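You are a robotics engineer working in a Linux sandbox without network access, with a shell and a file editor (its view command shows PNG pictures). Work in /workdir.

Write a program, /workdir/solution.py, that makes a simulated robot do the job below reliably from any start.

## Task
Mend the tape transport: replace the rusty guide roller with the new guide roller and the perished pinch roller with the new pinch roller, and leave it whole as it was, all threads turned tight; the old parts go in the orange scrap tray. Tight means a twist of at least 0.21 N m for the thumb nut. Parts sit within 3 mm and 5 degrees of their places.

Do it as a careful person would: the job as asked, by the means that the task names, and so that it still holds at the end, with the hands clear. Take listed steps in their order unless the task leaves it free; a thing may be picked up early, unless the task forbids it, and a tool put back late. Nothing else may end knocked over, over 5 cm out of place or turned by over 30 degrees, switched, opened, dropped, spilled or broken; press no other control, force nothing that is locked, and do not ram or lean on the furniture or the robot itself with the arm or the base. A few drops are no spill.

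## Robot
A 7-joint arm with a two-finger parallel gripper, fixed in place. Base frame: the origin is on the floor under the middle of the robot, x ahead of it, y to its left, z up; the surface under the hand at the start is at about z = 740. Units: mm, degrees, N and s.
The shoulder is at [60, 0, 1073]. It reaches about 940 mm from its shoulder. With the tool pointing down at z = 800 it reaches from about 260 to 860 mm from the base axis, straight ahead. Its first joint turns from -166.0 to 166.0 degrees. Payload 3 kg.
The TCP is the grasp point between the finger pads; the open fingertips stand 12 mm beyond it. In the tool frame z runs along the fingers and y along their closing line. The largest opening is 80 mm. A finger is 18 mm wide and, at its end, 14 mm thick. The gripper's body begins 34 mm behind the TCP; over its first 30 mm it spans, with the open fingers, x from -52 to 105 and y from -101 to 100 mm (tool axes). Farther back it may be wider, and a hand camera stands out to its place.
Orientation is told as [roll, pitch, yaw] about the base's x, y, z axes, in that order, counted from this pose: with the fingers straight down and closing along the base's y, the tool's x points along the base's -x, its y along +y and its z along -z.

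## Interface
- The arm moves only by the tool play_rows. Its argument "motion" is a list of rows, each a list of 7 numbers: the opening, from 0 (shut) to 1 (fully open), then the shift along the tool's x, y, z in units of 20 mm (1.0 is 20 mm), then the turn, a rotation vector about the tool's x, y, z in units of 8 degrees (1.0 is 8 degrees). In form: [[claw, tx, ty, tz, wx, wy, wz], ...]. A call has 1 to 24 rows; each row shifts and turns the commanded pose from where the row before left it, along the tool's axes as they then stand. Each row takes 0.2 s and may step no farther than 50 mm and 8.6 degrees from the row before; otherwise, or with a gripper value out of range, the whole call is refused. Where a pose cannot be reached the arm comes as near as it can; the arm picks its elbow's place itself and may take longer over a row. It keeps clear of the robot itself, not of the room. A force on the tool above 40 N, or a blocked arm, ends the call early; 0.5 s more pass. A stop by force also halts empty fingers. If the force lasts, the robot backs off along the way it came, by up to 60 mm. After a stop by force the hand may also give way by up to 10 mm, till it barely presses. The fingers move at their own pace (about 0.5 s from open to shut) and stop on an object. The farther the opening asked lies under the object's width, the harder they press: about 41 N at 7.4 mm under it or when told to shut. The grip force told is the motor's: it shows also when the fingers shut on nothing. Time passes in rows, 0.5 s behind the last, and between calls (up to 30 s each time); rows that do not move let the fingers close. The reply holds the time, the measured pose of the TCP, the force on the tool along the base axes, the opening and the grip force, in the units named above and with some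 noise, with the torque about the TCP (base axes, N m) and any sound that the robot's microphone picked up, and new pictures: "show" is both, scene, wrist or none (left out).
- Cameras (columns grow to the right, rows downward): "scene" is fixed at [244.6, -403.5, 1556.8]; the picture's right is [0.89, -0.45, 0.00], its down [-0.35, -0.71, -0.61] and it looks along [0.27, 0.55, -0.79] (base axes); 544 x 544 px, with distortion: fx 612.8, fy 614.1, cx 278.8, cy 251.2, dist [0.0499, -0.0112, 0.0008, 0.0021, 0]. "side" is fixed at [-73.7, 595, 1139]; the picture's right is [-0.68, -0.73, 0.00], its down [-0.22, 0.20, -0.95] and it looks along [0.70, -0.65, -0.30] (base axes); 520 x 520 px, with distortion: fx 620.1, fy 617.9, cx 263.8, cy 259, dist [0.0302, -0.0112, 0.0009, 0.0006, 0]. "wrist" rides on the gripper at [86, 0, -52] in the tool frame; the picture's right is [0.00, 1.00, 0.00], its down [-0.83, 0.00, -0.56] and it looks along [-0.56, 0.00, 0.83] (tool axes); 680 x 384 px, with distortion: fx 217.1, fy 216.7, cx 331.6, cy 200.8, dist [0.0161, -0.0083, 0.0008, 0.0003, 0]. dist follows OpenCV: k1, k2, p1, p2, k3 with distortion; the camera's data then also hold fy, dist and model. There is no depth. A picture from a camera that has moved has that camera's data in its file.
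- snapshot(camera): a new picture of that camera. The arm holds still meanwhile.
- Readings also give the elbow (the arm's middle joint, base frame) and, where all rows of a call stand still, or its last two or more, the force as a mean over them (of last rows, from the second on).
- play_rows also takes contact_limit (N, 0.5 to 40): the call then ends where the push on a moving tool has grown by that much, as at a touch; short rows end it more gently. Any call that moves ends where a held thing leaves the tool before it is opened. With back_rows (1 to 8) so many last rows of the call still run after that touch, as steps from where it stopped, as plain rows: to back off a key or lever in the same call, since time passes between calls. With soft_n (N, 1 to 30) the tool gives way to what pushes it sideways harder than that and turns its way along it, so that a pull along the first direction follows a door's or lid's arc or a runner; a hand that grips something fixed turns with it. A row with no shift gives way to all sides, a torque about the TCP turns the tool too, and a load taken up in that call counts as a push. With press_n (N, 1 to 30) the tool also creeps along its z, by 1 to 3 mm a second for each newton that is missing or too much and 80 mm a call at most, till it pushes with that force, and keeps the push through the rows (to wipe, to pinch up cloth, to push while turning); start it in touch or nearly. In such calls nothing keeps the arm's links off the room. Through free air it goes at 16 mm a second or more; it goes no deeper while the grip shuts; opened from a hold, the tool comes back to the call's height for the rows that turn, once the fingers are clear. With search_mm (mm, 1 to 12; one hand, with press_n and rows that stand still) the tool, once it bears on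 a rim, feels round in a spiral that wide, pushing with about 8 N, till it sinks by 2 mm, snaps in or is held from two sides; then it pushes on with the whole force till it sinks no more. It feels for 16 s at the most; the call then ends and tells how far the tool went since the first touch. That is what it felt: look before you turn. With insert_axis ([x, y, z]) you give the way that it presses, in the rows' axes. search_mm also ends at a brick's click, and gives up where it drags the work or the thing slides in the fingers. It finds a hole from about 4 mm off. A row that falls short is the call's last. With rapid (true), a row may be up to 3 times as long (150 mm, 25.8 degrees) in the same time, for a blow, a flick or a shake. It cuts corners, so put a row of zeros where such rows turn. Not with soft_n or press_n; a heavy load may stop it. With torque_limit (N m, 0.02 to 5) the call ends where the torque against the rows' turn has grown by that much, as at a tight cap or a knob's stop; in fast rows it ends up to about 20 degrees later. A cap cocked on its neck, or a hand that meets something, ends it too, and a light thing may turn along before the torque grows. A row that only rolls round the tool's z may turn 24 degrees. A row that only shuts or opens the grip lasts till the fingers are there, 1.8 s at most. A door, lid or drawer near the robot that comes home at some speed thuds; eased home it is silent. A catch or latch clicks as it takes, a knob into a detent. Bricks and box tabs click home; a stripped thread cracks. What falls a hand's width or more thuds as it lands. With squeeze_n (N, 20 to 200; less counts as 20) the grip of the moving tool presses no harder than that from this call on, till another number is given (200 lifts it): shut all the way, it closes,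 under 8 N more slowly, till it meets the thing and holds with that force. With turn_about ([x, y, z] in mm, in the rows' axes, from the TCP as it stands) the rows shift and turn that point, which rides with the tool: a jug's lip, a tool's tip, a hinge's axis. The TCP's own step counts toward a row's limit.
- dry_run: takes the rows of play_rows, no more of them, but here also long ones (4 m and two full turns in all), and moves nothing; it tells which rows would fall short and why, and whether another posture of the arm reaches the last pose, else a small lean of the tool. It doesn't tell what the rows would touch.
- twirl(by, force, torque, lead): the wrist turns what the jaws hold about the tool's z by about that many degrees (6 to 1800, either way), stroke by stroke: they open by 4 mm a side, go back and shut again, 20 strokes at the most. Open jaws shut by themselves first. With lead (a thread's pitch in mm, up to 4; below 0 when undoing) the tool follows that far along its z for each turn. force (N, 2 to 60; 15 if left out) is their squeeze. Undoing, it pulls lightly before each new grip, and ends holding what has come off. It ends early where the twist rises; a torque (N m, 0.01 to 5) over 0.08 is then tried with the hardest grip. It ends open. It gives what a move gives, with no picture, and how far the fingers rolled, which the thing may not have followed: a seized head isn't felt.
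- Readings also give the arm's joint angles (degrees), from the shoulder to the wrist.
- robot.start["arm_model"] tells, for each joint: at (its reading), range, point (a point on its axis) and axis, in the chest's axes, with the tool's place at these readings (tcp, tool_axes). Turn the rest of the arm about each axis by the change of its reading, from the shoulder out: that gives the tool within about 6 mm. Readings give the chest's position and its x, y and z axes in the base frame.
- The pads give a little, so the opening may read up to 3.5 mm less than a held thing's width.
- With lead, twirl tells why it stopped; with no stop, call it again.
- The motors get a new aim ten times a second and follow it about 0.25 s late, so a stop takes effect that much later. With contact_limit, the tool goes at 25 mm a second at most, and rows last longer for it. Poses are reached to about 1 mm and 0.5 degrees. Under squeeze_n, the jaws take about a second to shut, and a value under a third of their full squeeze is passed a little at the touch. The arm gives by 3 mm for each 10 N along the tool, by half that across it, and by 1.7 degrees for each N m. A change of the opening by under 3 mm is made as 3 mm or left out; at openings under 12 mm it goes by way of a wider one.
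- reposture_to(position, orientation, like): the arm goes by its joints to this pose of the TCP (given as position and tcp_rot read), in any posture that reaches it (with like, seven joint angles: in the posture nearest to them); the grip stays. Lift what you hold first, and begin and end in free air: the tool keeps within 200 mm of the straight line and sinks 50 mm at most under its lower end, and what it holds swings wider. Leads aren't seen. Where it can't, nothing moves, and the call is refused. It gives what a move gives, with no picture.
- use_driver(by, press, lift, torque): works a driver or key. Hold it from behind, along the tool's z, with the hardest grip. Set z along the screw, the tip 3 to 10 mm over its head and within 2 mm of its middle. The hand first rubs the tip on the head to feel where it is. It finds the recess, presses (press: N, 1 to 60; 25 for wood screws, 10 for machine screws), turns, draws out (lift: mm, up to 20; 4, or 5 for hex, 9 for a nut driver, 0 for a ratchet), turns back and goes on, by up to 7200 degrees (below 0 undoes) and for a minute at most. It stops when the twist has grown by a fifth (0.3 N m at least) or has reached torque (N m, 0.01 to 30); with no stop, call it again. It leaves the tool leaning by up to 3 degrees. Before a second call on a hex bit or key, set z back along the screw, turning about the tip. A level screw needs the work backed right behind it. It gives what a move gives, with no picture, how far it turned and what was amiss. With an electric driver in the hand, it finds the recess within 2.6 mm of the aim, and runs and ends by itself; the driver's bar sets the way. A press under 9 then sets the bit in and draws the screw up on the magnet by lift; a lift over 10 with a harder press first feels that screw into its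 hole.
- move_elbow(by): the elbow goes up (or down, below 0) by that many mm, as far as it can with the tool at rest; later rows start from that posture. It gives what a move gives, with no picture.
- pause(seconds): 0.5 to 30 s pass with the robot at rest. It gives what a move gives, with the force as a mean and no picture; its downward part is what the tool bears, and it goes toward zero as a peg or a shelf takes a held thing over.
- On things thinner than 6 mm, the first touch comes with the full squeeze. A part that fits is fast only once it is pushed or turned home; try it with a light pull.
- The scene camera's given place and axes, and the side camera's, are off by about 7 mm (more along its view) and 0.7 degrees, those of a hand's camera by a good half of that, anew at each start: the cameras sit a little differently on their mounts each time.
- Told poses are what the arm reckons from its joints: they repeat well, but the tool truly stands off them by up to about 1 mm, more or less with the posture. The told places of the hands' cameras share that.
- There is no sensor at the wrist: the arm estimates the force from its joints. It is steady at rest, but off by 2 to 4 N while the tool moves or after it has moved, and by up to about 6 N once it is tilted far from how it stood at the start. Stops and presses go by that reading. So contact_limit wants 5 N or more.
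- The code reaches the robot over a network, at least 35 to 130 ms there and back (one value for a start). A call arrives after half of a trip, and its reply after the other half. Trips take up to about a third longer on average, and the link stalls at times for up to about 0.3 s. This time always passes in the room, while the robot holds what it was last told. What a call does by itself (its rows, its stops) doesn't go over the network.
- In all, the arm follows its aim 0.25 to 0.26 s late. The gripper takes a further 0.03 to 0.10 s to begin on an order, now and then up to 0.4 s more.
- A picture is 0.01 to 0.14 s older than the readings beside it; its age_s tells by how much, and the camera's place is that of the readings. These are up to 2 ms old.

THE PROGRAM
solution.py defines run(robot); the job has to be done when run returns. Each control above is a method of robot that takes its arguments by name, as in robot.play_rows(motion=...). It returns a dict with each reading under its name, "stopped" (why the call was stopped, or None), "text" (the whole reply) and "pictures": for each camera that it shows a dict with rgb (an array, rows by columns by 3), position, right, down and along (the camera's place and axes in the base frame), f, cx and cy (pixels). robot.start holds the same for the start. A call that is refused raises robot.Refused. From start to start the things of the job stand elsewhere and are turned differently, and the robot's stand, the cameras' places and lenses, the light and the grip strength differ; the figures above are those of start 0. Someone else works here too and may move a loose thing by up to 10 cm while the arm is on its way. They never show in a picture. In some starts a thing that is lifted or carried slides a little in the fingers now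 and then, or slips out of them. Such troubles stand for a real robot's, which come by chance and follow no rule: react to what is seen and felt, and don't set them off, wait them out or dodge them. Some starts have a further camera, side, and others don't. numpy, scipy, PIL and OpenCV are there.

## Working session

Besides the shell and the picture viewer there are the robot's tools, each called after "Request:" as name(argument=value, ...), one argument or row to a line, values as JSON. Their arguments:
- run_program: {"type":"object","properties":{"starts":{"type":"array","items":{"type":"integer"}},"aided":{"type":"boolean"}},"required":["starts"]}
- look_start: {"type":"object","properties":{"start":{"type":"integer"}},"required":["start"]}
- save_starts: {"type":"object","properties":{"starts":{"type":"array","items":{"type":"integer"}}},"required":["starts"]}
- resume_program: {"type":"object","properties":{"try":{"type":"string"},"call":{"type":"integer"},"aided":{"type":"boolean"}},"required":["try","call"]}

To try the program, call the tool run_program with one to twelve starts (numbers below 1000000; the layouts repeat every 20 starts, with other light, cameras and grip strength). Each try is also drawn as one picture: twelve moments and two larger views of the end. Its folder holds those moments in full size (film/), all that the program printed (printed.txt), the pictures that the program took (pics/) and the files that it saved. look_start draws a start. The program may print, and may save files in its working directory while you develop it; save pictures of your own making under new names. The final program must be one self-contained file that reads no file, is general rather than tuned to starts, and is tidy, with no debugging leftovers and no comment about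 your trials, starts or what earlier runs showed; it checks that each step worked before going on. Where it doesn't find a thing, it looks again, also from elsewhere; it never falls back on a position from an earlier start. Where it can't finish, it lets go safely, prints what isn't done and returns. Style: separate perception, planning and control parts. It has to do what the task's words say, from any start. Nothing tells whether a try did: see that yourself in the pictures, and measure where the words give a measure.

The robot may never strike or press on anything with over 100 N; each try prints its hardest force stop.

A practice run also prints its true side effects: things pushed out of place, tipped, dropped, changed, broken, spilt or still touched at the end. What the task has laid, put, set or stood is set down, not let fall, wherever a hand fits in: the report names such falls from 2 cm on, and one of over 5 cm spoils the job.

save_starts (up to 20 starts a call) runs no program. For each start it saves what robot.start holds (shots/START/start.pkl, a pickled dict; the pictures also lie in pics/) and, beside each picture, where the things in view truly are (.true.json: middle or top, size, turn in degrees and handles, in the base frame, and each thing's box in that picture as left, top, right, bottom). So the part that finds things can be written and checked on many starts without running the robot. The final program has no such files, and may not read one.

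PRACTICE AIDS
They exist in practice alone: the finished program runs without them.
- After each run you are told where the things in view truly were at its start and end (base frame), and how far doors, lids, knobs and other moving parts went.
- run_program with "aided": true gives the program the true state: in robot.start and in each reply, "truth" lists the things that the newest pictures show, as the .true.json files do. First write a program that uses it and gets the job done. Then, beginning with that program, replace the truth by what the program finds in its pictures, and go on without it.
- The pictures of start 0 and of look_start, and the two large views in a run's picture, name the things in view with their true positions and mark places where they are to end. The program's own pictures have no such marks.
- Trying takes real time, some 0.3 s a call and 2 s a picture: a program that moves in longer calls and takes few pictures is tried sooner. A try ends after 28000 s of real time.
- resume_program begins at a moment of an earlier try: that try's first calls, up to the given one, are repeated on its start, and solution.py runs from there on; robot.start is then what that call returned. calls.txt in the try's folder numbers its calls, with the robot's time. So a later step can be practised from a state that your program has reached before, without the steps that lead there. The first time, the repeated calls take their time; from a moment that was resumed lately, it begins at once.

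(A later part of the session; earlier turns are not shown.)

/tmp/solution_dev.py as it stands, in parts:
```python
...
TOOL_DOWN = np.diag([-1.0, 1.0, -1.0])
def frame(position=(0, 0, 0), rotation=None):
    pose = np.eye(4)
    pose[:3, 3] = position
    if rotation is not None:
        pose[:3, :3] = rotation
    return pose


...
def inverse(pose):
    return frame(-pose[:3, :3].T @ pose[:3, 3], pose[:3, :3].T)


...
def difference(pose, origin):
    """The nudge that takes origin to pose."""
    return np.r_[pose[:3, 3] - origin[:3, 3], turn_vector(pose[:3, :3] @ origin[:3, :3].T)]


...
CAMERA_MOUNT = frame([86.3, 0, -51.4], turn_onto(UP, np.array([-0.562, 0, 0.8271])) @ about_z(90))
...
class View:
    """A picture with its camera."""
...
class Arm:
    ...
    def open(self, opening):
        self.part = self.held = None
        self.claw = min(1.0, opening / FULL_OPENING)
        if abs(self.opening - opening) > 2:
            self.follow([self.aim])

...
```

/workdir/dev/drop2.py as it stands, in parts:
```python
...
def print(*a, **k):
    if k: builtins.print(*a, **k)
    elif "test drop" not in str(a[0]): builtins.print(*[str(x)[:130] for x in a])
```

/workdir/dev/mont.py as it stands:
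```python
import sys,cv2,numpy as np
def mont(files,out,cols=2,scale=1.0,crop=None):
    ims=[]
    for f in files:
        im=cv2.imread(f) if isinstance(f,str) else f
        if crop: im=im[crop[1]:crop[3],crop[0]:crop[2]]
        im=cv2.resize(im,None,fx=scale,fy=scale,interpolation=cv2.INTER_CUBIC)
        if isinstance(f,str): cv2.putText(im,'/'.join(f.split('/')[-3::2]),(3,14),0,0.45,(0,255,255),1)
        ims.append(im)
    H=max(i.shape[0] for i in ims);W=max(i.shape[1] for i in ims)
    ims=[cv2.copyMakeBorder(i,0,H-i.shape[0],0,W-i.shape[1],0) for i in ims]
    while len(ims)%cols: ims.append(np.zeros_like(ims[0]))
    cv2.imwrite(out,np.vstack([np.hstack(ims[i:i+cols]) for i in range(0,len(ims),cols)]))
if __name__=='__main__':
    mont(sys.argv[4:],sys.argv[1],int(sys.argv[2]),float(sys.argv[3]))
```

```bash
cd /workdir/dev; cat > /tmp/t.py <<'E'
from core import *
for k in sorted(int(d) for d in os.listdir('/workdir/shots')):
    s=pickle.load(open(f'/workdir/shots/{k}/start.pkl','rb'))
    tool=frame(s['position'],Rotation.from_euler('xyz',s['tcp_rot'],degrees=True).as_matrix()@TOOL_DOWN)
    p=s['pictures']['wrist']; m=inverse(tool)@View(p).told
    print(k,difference(m,CAMERA_MOUNT),p['f'],p['cx'],p['cy'],p['rgb'].shape[:2],list(s['pictures'])[2:])
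E
PYTHONPATH=.:$PYTHONPATH python /tmp/t.py
```

```text
0 [-0.6  -0.26 -0.1  -0.01 -0.02 -0.1 ] 217.1 331.6 200.8 (384, 680) ['side']
1 [-0.3   0.05 -0.1  -0.1   0.04 -0.12] 217.1 331.6 200.8 (384, 680) ['side']
2 [ 0.4  -0.5  -0.4   0.03 -0.1  -0.04] 217.1 331.6 200.8 (384, 680) ['side']
3 [ 0.29  0.85 -0.05 -0.05  0.02  0.08] 217.1 331.6 200.8 (384, 680) ['side']
4 [0.6  0.2  0.2  0.03 0.01 0.05] 217.1 331.6 200.8 (384, 680) ['side']
5 [ 0.4   0.75  0.1  -0.02 -0.14  0.09] 217.1 331.6 200.8 (384, 680) ['side']
6 [ 1.    0.26 -0.1  -0.04 -0.04  0.  ] 217.1 331.6 200.8 (384, 680) ['side']
7 [ 0.11  0.75 -0.05  0.01 -0.02  0.06] 217.1 331.6 200.8 (384, 680) ['side']
8 [ 0.51  0.26  0.05 -0.11 -0.04  0.04] 217.1 331.6 200.8 (384, 680) ['side']
9 [ 0.   -0.51 -0.    0.05  0.03 -0.06] 217.1 331.6 200.8 (384, 680) ['side']
10 [ 1.1  -0.3   0.1  -0.   -0.03 -0.13] 217.1 331.6 200.8 (384, 680) ['side']
11 [ 0.6   0.5  -0.2  -0.01  0.03  0.11] 217.1 331.6 200.8 (384, 680) ['side']
12 [-0.1   0.4   0.1   0.05 -0.05  0.02] 217.1 331.6 200.8 (384, 680) ['side']
13 [-0.1   0.9   0.2  -0.01  0.03 -0.03] 217.1 331.6 200.8 (384, 680) ['side']
14 [ 0.1   0.55  0.2   0.04 -0.   -0.04] 217.1 331.6 200.8 (384, 680) ['side']
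15 [ 0.5   0.1   0.2  -0.    0.02 -0.05] 217.1 331.6 200.8 (384, 680) ['side']
16 [-0.8  -0.4   0.1   0.05  0.02  0.11] 217.1 331.6 200.8 (384, 680) ['side']
17 [-0.2   0.7   0.    0.03  0.1  -0.01] 217.1 331.6 200.8 (384, 680) ['side']
18 [-0.5   0.5   0.3  -0.05 -0.    0.01] 217.1 331.6 200.8 (384, 680) ['side']
19 [-0.29 -0.71  0.05  0.14  0.12 -0.05] 217.1 331.6 200.8 (384, 680) ['side']
1001 [-4.   -0.56  6.7  -0.04 -0.08  0.  ] 217.1 331.6 200.8 (384, 680) ['side']
1008 [ 0.8   0.4  -0.3   0.07 -0.07 -0.04] 217.1 331.6 200.8 (384, 680) ['side']
2000 [ 0.5   0.55  0.2  -0.07 -0.   -0.05] 217.1 331.6 200.8 (384, 680) ['side']
2001 [-0.49 -0.25  0.05 -0.09  0.09 -0.02] 217.1 331.6 200.8 (384, 680) ['side']
2002 [ 0.3   0.35 -0.1   0.01 -0.02  0.09] 217.1 331.6 200.8 (384, 680) ['side']
2003 [-0.1   0.6   0.   -0.09  0.02 -0.07] 217.1 331.6 200.8 (384, 680) ['side']
2004 [ 0.58  0.52  0.2  -0.01  0.    0.03] 217.1 331.6 200.8 (384, 680) ['side']
2005 [ 0.5  -0.2   0.    0.01 -0.02  0.02] 217.1 331.6 200.8 (384, 680) ['side']
2006 [-0.5  -0.2  -0.1   0.04 -0.14  0.05] 217.1 331.6 200.8 (384, 680) ['side']
2007 [-0.41  0.36  0.75  0.08 -0.06  0.05] 217.1 331.6 200.8 (384, 680) ['side']
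2008 [ 0.3  -0.7   0.3   0.02  0.03  0.07] 217.1 331.6 200.8 (384, 680) ['side']
2009 [ 0.78  0.14  0.1   0.09  0.   -0.  ] 217.1 331.6 200.8 (384, 680) ['side']
2010 [-0.11 -0.55  0.25 -0.03 -0.1  -0.09] 217.1 331.6 200.8 (384, 680) ['side']
2011 [-0.71 -0.2  -0.05 -0.05 -0.08 -0.07] 217.1 331.6 200.8 (384, 680) ['side']
2012 [ 0.7   0.2  -0.    0.04  0.04  0.02] 217.1 331.6 200.8 (384, 680) ['side']
2013 [-0.6   0.2   0.6   0.02 -0.03  0.03] 217.1 331.6 200.8 (384, 680) ['side']
2014 [ 0.2   0.2  -0.2   0.02 -0.04  0.13] 217.1 331.6 200.8 (384, 680) ['side']
2015 [-0.4  -0.7  -0.1  -0.05 -0.01  0.07] 217.1 331.6 200.8 (384, 680) ['side']
2016 [-0.1   0.6  -0.1   0.04  0.04 -0.01] 217.1 331.6 200.8 (384, 680) ['side']
2017 [-0.5   0.15  0.2  -0.02 -0.12 -0.01] 217.1 331.6 200.8 (384, 680) ['side']
```

```bash
cd /workdir && ls && wc -l src/* && grep -n "CAMERA_MOUNT" src/* dev/*.py && cat src/40_view.py
```

```text
__pycache__
dev
pics
runs
shots
solution.py
src
start0
  127 src/10_geometry.py
  232 src/20_shapes.py
  164 src/30_models.py
  142 src/40_view.py
  137 src/45_fit.py
  259 src/47_find.py
   78 src/50_scene.py
   89 src/55_eyes.py
  323 src/60_plan.py
  153 src/70_arm.py
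  429 src/80_job.py
 2133 total
src/30_models.py:126:CAMERA_MOUNT = frame([86.3, 0, -51.4], turn_onto(UP, np.array([-0.562, 0, 0.8271])) @ about_z(90))
src/40_view.py:50:        return self.told @ inverse(CAMERA_MOUNT)
src/47_find.py:187:    sight = unit(seen[:3, 3] - CAMERA_MOUNT[:3, 3])
src/47_find.py:217:    lower = np.r_[CAMERA_MOUNT[2, :3], 0, 0, 0, 0, 0, -1, 0]
dev/t1.py:2:print(CAMERA_MOUNT)
dev/t1.py:10:        v.in_front=[(finger_shape(80),v.told@inverse(CAMERA_MOUNT),5)]
dev/t1.py:21:    d=align(pairs,lambda d:[apparent(x0+d,v,plate(x0+d)) for v in V]+[apparent(x0+d,v,v.told@inverse(CAMERA_MOUNT)) for v in V],np.array([3,3,3,.5,.5,.5,3,3,3,1]),(4,3,2,2,1.5,1.5))
dev/t1.py:23:    print(s,np.array(sc),x0[:6],x,np.array([edge_support(v,ASSEMBLY,apparent(x,v,plate(x))) for v in V]).min().round(2),np.array([edge_support(v,pads,apparent(x,v,v.told@inverse(CAMERA_MOUNT))) for v in Vp]).mean().round(2),round(time.time()-t0,1))
dev/t3.py:8:        v=View(L[i]['pic'],C); v.in_front=[(finger_shape(80),v.told@inverse(CAMERA_MOUNT),1.5),(ASSEMBLY,P,1.0)]; return v
dev/t4.py:13:    for v in V: v.in_front=[(finger_shape(80),v.told@inverse(CAMERA_MOUNT),1.5)]+[(p.shape,P@p.seat,1) for p in (NUT,BRIDGE,OLD_GUIDE,OLD_PINCH)]

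# ======================================================================================
# Perception
# ======================================================================================

# Colour weights that give each cue's contrast, indexed by the cue.
CUE_WEIGHTS = np.array([[0, 0, 0], [0, 0, 0], [-0.33, -0.34, -0.33], [0.8, -0.5, -0.3],
                        [0.45, 0.3, -0.75]], np.float32)
DIRECTIONS = 12


def sample(image, pixels):
    """Bilinear samples of an image at an array of pixels."""
    flat = np.asarray(pixels, np.float32).reshape(-1, 2)
    padded = np.concatenate([flat, np.zeros((1024 - len(flat) % 1024, 2), np.float32)])
    values = cv2.remap(image, padded.reshape(-1, 1024, 2), None, cv2.INTER_LINEAR,
                       borderMode=cv2.BORDER_REPLICATE)
    values = values.reshape(-1, *image.shape[2:])[:len(flat)]
    return values.reshape(*np.shape(pixels)[:-1], *image.shape[2:])


class View:
    """A picture with its camera."""

    def __init__(self, picture, correction=None):
        axes = np.array([picture["right"], picture["down"], picture["along"]], float).T
        self.told = frame(picture["position"], Rotation.from_matrix(axes).as_matrix())
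        self.pose = self.told if correction is None else self.told @ correction
        self.focal = np.array([picture["f"], picture.get("fy", picture["f"])], float)
        self.centre = np.array([picture["cx"], picture["cy"]], float)
        self.lens = np.array(picture.get("dist", np.zeros(5)), float)
        self.image = cv2.GaussianBlur(np.asarray(picture["rgb"], np.float32), (0, 0), 0.6)
        self.size = np.array(self.image.shape[1::-1])
        self.in_front = []      # (shape, pose, margin) of things that hide part of the picture

    @property
    def eye(self):
        return self.pose[:3, 3]

    def relative_to(self, origin):
        """The same view with everything told in another frame."""
        view, back = copy(self), inverse(origin)
        view.pose = back @ self.pose
        view.in_front = [(shape, back @ pose, margin) for shape, pose, margin in self.in_front]
        return view

    @property
    def tool(self):
        """For the hand's camera: where the tool stood."""
        return self.told @ inverse(CAMERA_MOUNT)

    def pixels(self, points):
        """Where points, given in the camera's own frame, show."""
        depth = np.maximum(points[..., 2], 1.0)
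        x, y = points[..., 0] / depth, points[..., 1] / depth
        k1, k2, p1, p2, k3 = self.lens
        r2 = np.minimum(x * x + y * y, 4.0)
        radial = 1 + r2 * (k1 + r2 * (k2 + r2 * k3))
        bent = np.stack([x * radial + 2 * p1 * x * y + p2 * (r2 + 2 * x * x),
                         y * radial + p1 * (r2 + 2 * y * y) + 2 * p2 * x * y], -1)
        return bent * self.focal + self.centre

    def project(self, points):
        return self.pixels(place(inverse(self.pose), points))

    def cast(self, pixels, height):
        """Where the lines of sight through pixels meet a level plane; NaN where they miss it."""
        flat = cv2.undistortPoints(((pixels - self.centre) / self.focal).reshape(-1, 1, 2),
                                   np.eye(3), self.lens).reshape(-1, 2)
        rays = np.column_stack([flat, np.ones(len(flat))]) @ self.pose[:3, :3].T
        fall = np.where(rays[:, 2] < -0.05, rays[:, 2], np.nan)
        return self.eye + rays * ((height - self.eye[2]) / fall)[:, None]

    def scale_at(self, point):
        """Pixels per mm at a point."""
        return self.focal[0] / max(place(inverse(self.pose), point)[2], 20.0)

    def shows(self, points, margin=2):
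        """Whether points lie before the camera and within the picture."""
        local = place(inverse(self.pose), points)
        return (local[..., 2] > 20) & self.contains(self.pixels(local), margin)

    def contains(self, pixels, margin=2):
        return ((pixels >= margin) & (pixels <= self.size - 1 - margin)).all(-1)

    def hides(self, points, owner=None):
        """Which points are behind a known thing other than the one they belong to."""
        hit = np.zeros(len(points), bool)
        for shape, pose, margin in self.in_front:
            if shape is not owner:
                back = inverse(pose)
                hit |= shape.blocks(place(back, points), place(back, self.eye), margin)
        return hit

    def visible_edges(self, shape, pose, screened=True):
        """The shape's edge samples in sight, with their pixels and pixel normals."""
        edges = shape.edges(place(inverse(pose), self.eye))
        index = np.flatnonzero(edges.facing)
        if screened:
            index = index[~self.hides(place(pose, edges.points[index]), shape)]
        edges = Edges(*(column[index] for column in edges))
        at, ahead, beside = self.project(place(pose, np.stack(
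            [edges.points, edges.points + 0.2 * edges.tangents, edges.points + 0.2 * edges.outward])))
        normals = unit(ahead - at)[:, ::-1] * [1, -1]
        normals *= np.where(((beside - at) * normals).sum(1) < 0, -1, 1)[:, None]
        keep = self.shows(place(pose, edges.points), 4 if screened else -40)
        return Edges(*(column[keep] for column in edges)), at[keep], normals[keep]

    def find_edges(self, at, normals, cues, reach):
        """Offset along each normal to the best nearby edge, and that edge's contrast."""
        steps = np.arange(-np.ceil(reach) - 1, np.ceil(reach) + 1.1, 0.5)
        line = at[:, None] + steps[None, :, None] * normals[:, None]
        sideways = (normals[:, ::-1] * [1, -1])[:, None]
        profile = sum(sample(self.image, line + k * sideways) for k in (-1, 0, 1)) / 3
        fall = profile[:, :-2] - profile[:, 2:]
        contrast = np.where((cues <= ANY)[:, None], np.linalg.norm(fall, axis=2) / np.sqrt(3),
                            (fall * CUE_WEIGHTS[cues][:, None]).sum(2))
        before, middle, after = contrast[:, :-2], contrast[:, 1:-1], contrast[:, 2:]
        offsets = steps[2:-2]
        merit = np.where((middle >= before) & (middle >= after), np.sqrt(np.maximum(middle, 0)), 0)
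        merit = merit * np.exp(-0.5 * (offsets / (0.8 * reach)) ** 2)
        best = (np.arange(len(at)), merit.argmax(1))
        bend = np.minimum(before[best] - 2 * middle[best] + after[best], -1e-6)
        fine = np.clip(0.25 * (before[best] - after[best]) / bend, -0.25, 0.25)
        return offsets[best[1]] + fine, np.where(merit[best] > 0, middle[best], 0)

    @cached_property
    def colours(self):
        """For each pixel: brightness, and red and blue against green, all as logarithms."""
        logs = np.log(self.image + 6.0)
        return np.dstack([logs.mean(2), logs[..., 0] - logs[..., 1], logs[..., 2] - logs[..., 1]])

    @cached_property
    def edge_maps(self):
        """For each of some directions, how clearly an edge runs across it close to each pixel."""
        across, down = (cv2.Sobel(self.image, cv2.CV_32F, *order, scale=0.25) for order in ((1, 0), (0, 1)))
        xx, xy, yy = ((a * b).mean(2) for a, b in ((across, across), (across, down), (down, down)))
        clear = (xx + yy) / (xx + yy + 80.0)
        direction = 0.5 * np.arctan2(2 * xy, xx - yy)
        maps = [clear * np.cos(direction - np.float32(np.pi * k / DIRECTIONS)) ** 8
                for k in range(DIRECTIONS)]
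        return np.stack([cv2.GaussianBlur(cv2.dilate(one, None), (0, 0), 0.8) for one in maps])
```

```bash
cd /workdir && cat src/55_eyes.py
```

```text
class Eyes:
    """Takes pictures with the hand's camera, and brings the scene up to date with the newest one."""

    def __init__(self, robot, arm):
        self.robot, self.arm = robot, arm
        self.scene = self.correction = self.newest = None
        self.glimpses = {}      # for each part: its last sighting that wasn't proof by itself, and the eye's place

    def take(self, camera, correction=None):
        return View(self.robot.snapshot(camera=camera)["pictures"][camera], correction)

    def look(self):
        self.newest = self.take("wrist", self.correction)

    @property
    def view(self):
        """The newest picture, with everything that is known to hide parts of it."""
        view, arm = self.newest, self.arm
        view.in_front = [(shape, pose, -0.5 if shape in SUPPORTS else 1.5) for shape, pose in self.scene.poses.items()]
        view.in_front.append((finger_shape(arm.opening), view.tool, 1.5))
        if arm.part is not None:
            view.in_front.append((arm.part.shape, view.tool @ arm.held, 1.5))
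        return view

    def believe(self, shape, sighting, least):
        """Note where a thing is, if it was seen clearly enough."""
        if sighting is None or sighting.score < least:
            return False
        self.scene.move(shape, sighting.pose)
        return True

    def check_support(self, shape):
        """Find the plate, the tray or the board; return whether the picture shows it."""
        scene, view, least = self.scene, self.view, FAINT if shape is BOARD else SURE
        if shape in scene.poses and self.believe(shape, track_level_thing(shape, scene.poses[shape], view), least):
            return True
        view.in_front = [(other, *rest) for other, *rest in view.in_front
                         if not any(other is part.shape and scene.is_over(part, shape) for part in PARTS)]
        found = find_plate(scene.plate, view) if shape is PLATE else find_level_thing(shape, view, scene.table)
        return self.believe(shape, found, least)

    def check_part(self, part):
        """Find a part where it is believed to be; return whether the picture shows it there."""
        scene, view = self.scene, self.view
        expected = scene.poses[part.shape]
        sighting = track_part(part, expected, view)
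        sighting = rested(part, sighting, view, scene.floors(sighting.pose[:3, 3], 15))
        if scene.is_on_pin(part):
            pinned = track_on_pin(part, scene.seat(part), view)
            if pinned.score > 0.75 * sighting.score:
                return self.believe(part.shape, pinned, FAINT)
        if part not in scene.lost and np.linalg.norm(difference(sighting.pose, expected)[:3]) < 3:
            return self.believe(part.shape, sighting, FAINT)
        if sighting.score >= SURE:
            earlier, self.glimpses[part] = self.glimpses.get(part), (sighting.pose, view.eye)
            if earlier and bear_out(sighting.pose, view.eye, *earlier):
                return self.believe(part.shape, sighting, SURE)
        return self.believe(part.shape, judge_strictly(part.shape, sighting.pose, view), SURE)

    def search(self, part, middle, reach, least=SURE):
        """Find a part anywhere within reach of a point; it counts as lost until a second picture bears that out."""
        scene, view = self.scene, self.view
        sighting = find_part(part, view, middle, reach, scene.floors(middle, reach))
        if PLATE in scene.supports_near(middle, 20):
            sighting = clearest([sighting, track_on_pin(part, scene.seat(part), view),
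                                 find_part(part, view, scene.plate[:3, 3], 100, scene.plate[2, 3] + np.array(LEDGES))])
        return self.believe(part.shape, sighting, least)

    def check_around(self, point, handled):
        """Make sure of the things that the hand comes near to at a point; return the supports that are missing."""
        scene = self.scene
        missing = [shape for shape in scene.supports_near(point, 45) if not self.check_support(shape)]
        for part in PARTS:
            pose = scene.poses.get(part.shape)
            if part is handled or pose is None or scene.is_on_pin(part) or flat_distance(pose[:3, 3], point) > 75:
                continue
            if visible_share(self.view, part.shape, pose) > 0.8 and not self.check_part(part):
                scene.lose(part)
                self.search(part, pose[:3, 3], 110)
        return missing

    def check_held(self):
        """Measure how the part sits in the fingers; return whether the picture shows that."""
        sighting = find_held(self.arm.part, self.view, self.arm.held)
        if sighting.score >= FAINT:
            self.arm.held = anchored(sighting.pose, self.arm.gripped)
        return sighting.score >= FAINT
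```

```bash
cd /workdir && cat src/47_find.py && sed -n 100,164p src/30_models.py
```

```text
FREE = (6, 6, 6, 12, 12, 12)        # how freely a loose part is fitted: mm, then degrees
LEVEL = (6, 6, 1, 0, 0, 3)          # the same for a thing that stands on the table
SURE = 0.45                         # the least score of a sighting that is believed
FAINT = 0.3                         # the same where something else speaks for it, too
HINT = 0.25                         # the least score that is worth a closer look


def coloured_blobs(view, material, height, least, most):
    """The middles of patches of a colour whose area, in square mm at that height, is in a range."""
    mask = cv2.morphologyEx(is_made_of(view.colours, material).astype(np.uint8), cv2.MORPH_OPEN, np.ones((3, 3)))
    count, labels = cv2.connectedComponents(cv2.dilate(mask, np.ones((5, 5))))
    middles = []
    for label in range(1, count):
        pixels = np.argwhere((labels == label) & (mask > 0))[:, ::-1].astype(float)
        points = view.cast(pixels, height)
        if len(pixels) >= 25 and not np.isnan(points).any():
            middle = points.mean(0)
            if least <= len(pixels) / view.scale_at(middle) ** 2 <= most:
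                middles.append(view.project(middle))
    return middles


def likely_cells(view, part, middle, reach):
    """Pixels, some 20 mm apart, round which the picture has both the part's colour and edges."""
    cells = middle + lattice((reach, reach, 0), 20.0)
    cells = cells[(np.linalg.norm(cells - middle, axis=1) <= reach + 10) & view.shows(cells, 8)]
    cells = cells[~view.hides(cells + 30 * UP, part.shape)]
    around = view.project(cells[:, None] + lattice((14, 14, 0), 2.0))
    share = is_made_of(sample(view.colours, around), part.material).mean(1)
    edges = sample(view.edge_maps.max(0), around).mean(1)
    return list(view.project(cells[(share > 0.15) & (edges > 0.12)]))


def rough_sightings(shape, view, pixels, stances, reach):
    """The best shift near each of some pixels, for each stance given as (rotation, height)."""
    guesses = []
    for pixel in pixels:
        for rotation, height in stances:
            position = view.cast(pixel, height)[0]
            if not np.isnan(position).any():
                shifts = lattice((reach, reach, 0), max(1.8 / view.scale_at(position), reach / 10))
                guesses.append(best_shift(view, shape, frame(position, rotation), shifts))
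    return guesses


def is_plausible(shape, pose, view):
    """Whether a part there would be borne but not sunk in, mostly in sight, and not in line with another part."""
    others = [(other, at) for other, at, _ in view.in_front if other is not shape]
    points, sight = place(pose, shape.hull), unit(pose[:3, 3] - view.eye)
    gaps = np.min([other.distance(place(inverse(at), points)) for other, at in others]
                  + [points[:, 2] - TABLE + 4], axis=0)
    in_line = any(np.linalg.norm(np.cross(at[:3, 3] - view.eye, sight)) < 9
                  for other, at in others if any(other is part.shape for part in PARTS))
    return gaps.min() < 12 and (gaps < -1.8).mean() < 0.05 and not in_line and visible_share(view, shape, pose) > 0.55


def find_assembly(view, table):
    """Look for the whole transport by its red bridge."""
    guesses = []
    for pixel in coloured_blobs(view, RED, table + PLATE_HEIGHT + 45, 300, 4000):
        bridge = view.cast(pixel, table + PLATE_HEIGHT + 45)[0]
        shifts = lattice((36, 36, 0), max(3.0, 2.0 / view.scale_at(bridge)))
        for yaw in range(0, 360, 4):
            pose = frame(bridge, about_z(yaw)) @ frame([-POST[0], -POST[1], -45])
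            guesses.append(best_shift(view, ASSEMBLY, pose, shifts))
    return best_of(ASSEMBLY, guesses, view, (8, 8, 8, 1, 1, 3), 6)


def track_level_thing(shape, pose, view, reach=6.0):
    """Fit a thing that stands on the table near the pose at which it was last seen."""
    guess = best_shift(view, shape, pose, lattice((reach, reach, 0), 1.0), screened=True)
    return judge(shape, refine(shape, guess.pose, view, LEVEL), view)


def find_plate(pose, view):
    """Look for the plate, whatever is on it, in a wide area round a former pose."""
    shifts = lattice((130, 130, 0), 3.0)
    guesses = [best_shift(view, PLATE, nudged(pose, np.r_[0, 0, 0, 0, 0, yaw]), shifts) for yaw in range(-45, 46, 3)]
    return best_of(PLATE, guesses, view, LEVEL, 5)


def find_level_thing(shape, view, table):
    """Look for the tray or the board anywhere in the picture."""
    half = shape.bounds[1][2] / 2
    pixels = [view.project(view.cast(pixel, table + half)[0] - half * UP)
              for pixel in coloured_blobs(view, shape.solids[0].material, table + half, 3000, 40000)]
    stances = [(about_z(yaw), table) for yaw in range(0, 180, 5)]
    return best_of(shape, rough_sightings(shape, view, pixels, stances, 30), view, LEVEL, 4)


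def resting_stances(part, floors):
    """Ways in which a part may stand, lean or lie on floors of the given heights."""
    if part.round:
        tilts = (25, 55) if part.reversible else (30, 65, 100, 145)
        turns = [(tilt, yaw) for tilt in tilts for yaw in range(0, 360, 45)] + [(0, 0)]
        turns += [(90, yaw) for yaw in range(0, 180, 12)] if part.reversible else [(180, 0)]
    else:
        turns = [(tilt, yaw) for tilt in (0, 90) for yaw in range(0, 180, 5)]
    rotations = [about_z(yaw) @ turn([tilt, 0, 0]) for tilt, yaw in turns]
    return [(rotation, floor - part.shape.underside(frame(rotation=rotation)))
            for floor in floors for rotation in rotations]


def polished(part, sighting, view):
    """Try fits from other tilts near a sighting, and keep the best."""
    pose = upright(part, sighting.pose)
    starts = [level(pose)] + ([] if part.reversible else [pose @ frame([0, 0, 5], turn([180, 0, 0]))])
    starts += [nudged(pose, np.r_[0, 0, 0, 14 * heading(way)]) for way in range(0, 360, 90)]
    shifts = lattice((3, 3, 3), 1.0)
    fits = [refine(part.shape, best_shift(view, part.shape, start, shifts, screened=True).pose, view, FREE)
            for start in starts]
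    best = clearest([sighting] + [judge(part.shape, fit, view) for fit in fits])
    return best._replace(pose=upright(part, best.pose))


def track_part(part, pose, view):
    """Fit a part near the pose at which it is expected."""
    guess = best_shift(view, part.shape, pose, lattice((7, 7, 3), 1.0), screened=True)
    return polished(part, judge(part.shape, refine(part.shape, guess.pose, view, FREE), view), view)


def track_on_pin(part, seat, view):
    """Fit a part on its pin, at whatever height."""
    rises = np.arange(-1.0, part.pin_top - part.seat[2, 3] + part.height / 2, 0.5)
    guess = best_shift(view, part.shape, seat, np.outer(rises, UP), screened=True)
    spread = (0.7, 0.7, 3, 0.5, 0.5, 1)
    return clearest(judge(part.shape, refine(part.shape, start, view, spread), view) for start in (seat, guess.pose))


def rested(part, sighting, view, floors):
    """The sighting laid flat on one of some floors, if the picture allows that."""
    pose = sighting.pose
    top = max((side * pose[:3, k] for k in ((2,) if part.round else (1, 2)) for side in (-1, 1)),
              key=lambda axis: axis[2])
    flat = frame(pose[:3, 3], turn_onto(top, UP) @ pose[:3, :3])
    gap = min((floor - part.shape.underside(flat) for floor in floors), key=abs)
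    if angle_between(top, UP) > 14 or abs(gap) > 7:
        return sighting
    sight = pose[:3, 3] - view.eye
    flat = refine(part.shape, shifted(flat, sight * gap / sight[2]), view, (3, 3, 0.1, 0, 0, 3))
    flat = judge(part.shape, flat, view)
    return flat if flat.score > 0.88 * sighting.score else sighting


def find_part(part, view, middle, reach, floors):
    """Look for a loose part, however it lies, within reach of a point."""
    if part.round:
        pixels = likely_cells(view, part, np.array([*middle[:2], floors[0] + part.height / 2]), reach)
    else:
        pixels = [pixel for pixel in coloured_blobs(view, part.material, floors[0], 300, 8000)
                  if flat_distance(view.cast(pixel, floors[0])[0], middle) < reach + 60]
    guesses = rough_sightings(part.shape, view, pixels, resting_stances(part, floors), 11 if part.round else 30)
    best = best_of(part.shape, guesses, view, FREE, 21, is_plausible, judge_strictly)
    return best and judge_strictly(part.shape, polished(part, best, view).pose, view)


def bear_out(pose, eye, other_pose, other_eye):
    """Whether two sightings of a part, made from clearly different sides, agree."""
    axes = angle_between(pose[:3, 2], other_pose[:3, 2])
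    return (angle_between(eye - pose[:3, 3], other_eye - pose[:3, 3]) > 30
            and np.linalg.norm(pose[:3, 3] - other_pose[:3, 3]) < 3.5 and min(axes, 180 - axes) < 8)


def squared(part, held):
    """A pose in the tool's frame, centred between the pads and turned as their faces would leave it."""
    closing = np.array([0.0, 1.0, 0.0])
    if part.round:
        normal = unit(closing - (closing @ held[:3, 2]) * held[:3, 2])
    else:
        normal = max((side * held[:3, k] for k in (1, 2) for side in (-1, 1)), key=lambda axis: axis @ closing)
    return frame(held[:3, 3] * [1, 0, 1], turn_onto(normal, closing) @ held[:3, :3])


def find_held(part, view, expected):
    """How a part sits in the fingers, in the tool's frame."""
    view = view.relative_to(view.tool)
    shifts = lattice((9, 0, 9), 0.75)
    guesses = [best_shift(view, part.shape, nudged(squared(part, expected), np.r_[0, 0, 0, 0, pitch, 0]),
                          shifts, screened=True) for pitch in (0, -4, 4, -9, 9, -16, 16, -25, 25, -36, 36)]
    return best_of(part.shape, guesses, view, (3, 0.7, 3, 3, 6, 2), 4)


def anchored(seen, gripped):
    """A picture tells a held part's distance poorly; unless it has slid, the grip tells that better."""
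    sight = unit(seen[:3, 3] - CAMERA_MOUNT[:3, 3])
    change = seen[:3, 3] - gripped[:3, 3]
    depth = change @ sight
    stayed = np.linalg.norm(change - depth * sight) < 1.0 and abs(depth) < 2.5
    return shifted(seen, -(0.6 if stayed else 0.1) * depth * sight)


def calibrate(views, plate, opening):
    """From pictures of the transport: how the hand's camera is off its told place, and the plate's pose."""
    def seen_at(view, pose, values):
        return view.told @ inverse(nudged(np.eye(4), values[:6])) @ inverse(view.told) @ pose

    def plate_at(values):
        return nudged(plate, np.r_[values[6:9], 0, 0, values[9]])

    fits = [refine(ASSEMBLY, best_shift(view, ASSEMBLY, plate, lattice((18, 18, 18), 1.8), screened=True).pose,
                   view, (5, 5, 5, 1, 1, 1), (4, 3, 2, 2, 1.5)) for view in views]
    corners = lattice((80, 80, 0), 80.0)
    spread = np.array([5, 5, 5, 0.5, 0.5, 0.5, 20, 20, 10, 5])

    def mismatch(values):
        return np.concatenate([(place(seen_at(view, plate_at(values), values), corners) - place(fit, corners)).ravel()
                               for view, fit in zip(views, fits)] + [values / spread])

    rough = least_squares(mismatch, np.zeros(10), loss="soft_l1").x
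    bare = [copy(view) for view in views]
    for view in bare:
        view.in_front = []
    pads = pad_shape(opening)
    # Only the pads tell a camera that sits lower on the hand from a plate that lies higher.
    lower = np.r_[CAMERA_MOUNT[2, :3], 0, 0, 0, 0, 0, -1, 0]
    rough = max((rough + drop * lower for drop in np.arange(-16, 16, 0.6)),
                key=lambda values: sum(edge_support(view, pads, seen_at(view, view.tool, values)) for view in bare))
    pairs = [(view, ASSEMBLY) for view in views] + [(view, pads) for view in bare]

    def poses_for(change):
        values = rough + change
        return ([seen_at(view, plate_at(values), values) for view in views]
                + [seen_at(view, view.tool, values) for view in views])

    change = align(pairs, poses_for, spread, (4, 3, 2, 2, 1.5, 1.5))
    support = [edge_support(view, shape, pose) for (view, shape), pose in zip(pairs, poses_for(change))]
    score = min(min(support[:len(views)]), np.mean(support[len(views):]))
    return nudged(np.eye(4), (rough + change)[:6]), Sighting(plate_at(rough + change), score)


class BareTable:
    """A map of where the table top has been seen to be bare."""
    STEP, REACH = 5.0, 450.0

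    def __init__(self, plate, view):
        span = np.arange(-self.REACH, self.REACH + 1, self.STEP)
        grid = np.stack(np.meshgrid(span, span, [-PLATE_HEIGHT], indexing="ij"), -1)[:, :, 0]
        self.plate, self.cells = plate, place(plate, grid)
        beyond = np.maximum(np.abs(grid[..., 0]) - 120, np.abs(grid[..., 1]) - 75)
        around = self.cells[(beyond > 15) & (beyond < 60) & view.shows(self.cells)]
        self.colour = np.median(sample(view.colours, view.project(around)), axis=0)
        self.bare = np.zeros(grid.shape[:2], bool)
        self.rooms = np.zeros(grid.shape[:2])

    def add(self, view):
        alike = (np.abs(sample(view.colours, view.project(self.cells)) - self.colour) < (0.6, 0.07, 0.09)).all(-1)
        self.bare |= alike & view.shows(self.cells) & (np.linalg.norm(self.cells - view.eye, axis=-1) < 520)
        even = cv2.medianBlur(self.bare.astype(np.uint8), 3)
        self.rooms = self.STEP * cv2.distanceTransform(np.pad(even, 1), cv2.DIST_L2, 5)[1:-1, 1:-1]

    def room(self, points):
        """How far points are from anything that isn't bare table."""
        index = np.rint((place(inverse(self.plate), points)[:, :2] + self.REACH) / self.STEP).astype(int)
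        return self.rooms[tuple(np.clip(index, 0, len(self.rooms) - 1).T)]

    def spots(self, room):
        return self.cells[::3, ::3][self.rooms[::3, ::3] >= room]
LEAFLET = Shape("leaflet", [Box([-215, 180, -PLATE_HEIGHT], [215, 380, 250])])

NEW_GUIDE = Part(guide_shape("new guide roller", STEEL, None), STEEL, 31, 24, 8.0,
                 frame([*GUIDE_PIN, 24]), PIN_TOP)
NEW_PINCH = Part(pinch_shape("new pinch roller", BLACK, DARKER), BLACK, 40, 24, 4.0,
                 frame([*PINCH_PIN, 24]), PIN_TOP)
OLD_GUIDE = replace(NEW_GUIDE, shape=guide_shape("rusty guide roller", RUST, RUST), material=RUST)
OLD_PINCH = replace(NEW_PINCH, shape=pinch_shape("perished pinch roller", BROWN, ANY), material=BROWN)
BRIDGE = Part(bridge_shape(), RED, 18, 8, 9.2, frame([*POST, 41]), STUD_TOP, round=False)
NUT = Part(nut_shape(), BRASS, 28, 15, 8.5, frame([*POST, 52.5]), STUD_TOP, reversible=False)
PARTS = (NEW_GUIDE, NEW_PINCH, OLD_GUIDE, OLD_PINCH, BRIDGE, NUT)


def assembly_shape():
    """The plate as it is found, with the rollers, the bridge and the nut on it."""
    x, y = POST
    bridge = Box([x - 56, y - 9, 37], [x + 56, y + 9, 45], RED, REDDER)
    nut = Cylinder(13.8, 50, 60, BRASS, POST, YELLOWER)
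    rollers = [Cylinder(15.5, 12, 36, at=GUIDE_PIN), Cylinder(20, 14, 34, at=PINCH_PIN)]
    return Shape("tape transport", PLATE.solids + rollers + [bridge, nut], PLATE.outlines, [bridge, nut])


ASSEMBLY = assembly_shape()

# The hand, in the tool's frame.
FULL_OPENING, FINGERTIP = 80.0, 11.8
CAMERA_MOUNT = frame([86.3, 0, -51.4], turn_onto(UP, np.array([-0.562, 0, 0.8271])) @ about_z(90))


def finger_boxes(opening, margin):
    boxes = []
    for thickness, low, high in ((14, -8, FINGERTIP), (24, -40, -8)):
        near, far = opening / 2, opening / 2 + thickness + margin
        boxes += [Box([-9.5 - margin, a, low], [9.5 + margin, b, high]) for a, b in ((near, far), (-far, -near))]
    return boxes


def finger_shape(opening):
    return Shape("fingers", finger_boxes(opening, 0))


@lru_cache(maxsize=None)
def hand_shape(opening, margin=0):
    """The fingers, the gripper's body, its camera and the wrist, widened by a margin."""
    body = [([-52, -101, -110], [52, 101, -34]), ([0, -32, -110], [110, 32, -34]),
            ([-65, -65, -260], [65, 65, -110])]
    return Shape("hand", finger_boxes(opening, margin)
                 + [Box(np.subtract(low, margin), np.add(high, margin)) for low, high in body])


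# The room that the empty hand takes up, whatever its opening.
EMPTY_HAND = Shape("hand", hand_shape(FULL_OPENING).solids + [Box([-9.5, -40, -40], [9.5, 40, FINGERTIP])])


def pad_shape(opening):
    """The outlines of the dark finger pads, which tell where the hand's camera sits."""
    marks = []
    for side in (-1, 1):
        inner, outer = side * (opening / 2 + 1), side * (opening / 2 + 9.2)
        front, sideways = np.array([1.0, 0, 0]), np.array([0.0, side, 0])
        marks += [Mark(along([9.24, outer, -6], [9.24, outer, 8], 1), sideways, front, DARKER),
                  Mark(along([8, outer, -5.6], [-8, outer, -5.6], 1), sideways, -UP, DARKER),
                  Mark(along([9.24, inner, 8.8], [9.24, outer, 8.8], 1), UP, front, DARKER),
                  Mark(along([-9.8, inner, -5.6], [-9.8, outer - side, -5.6], 1), -front, -UP, DARKER)]
    return Shape("pads", [], marks)
```

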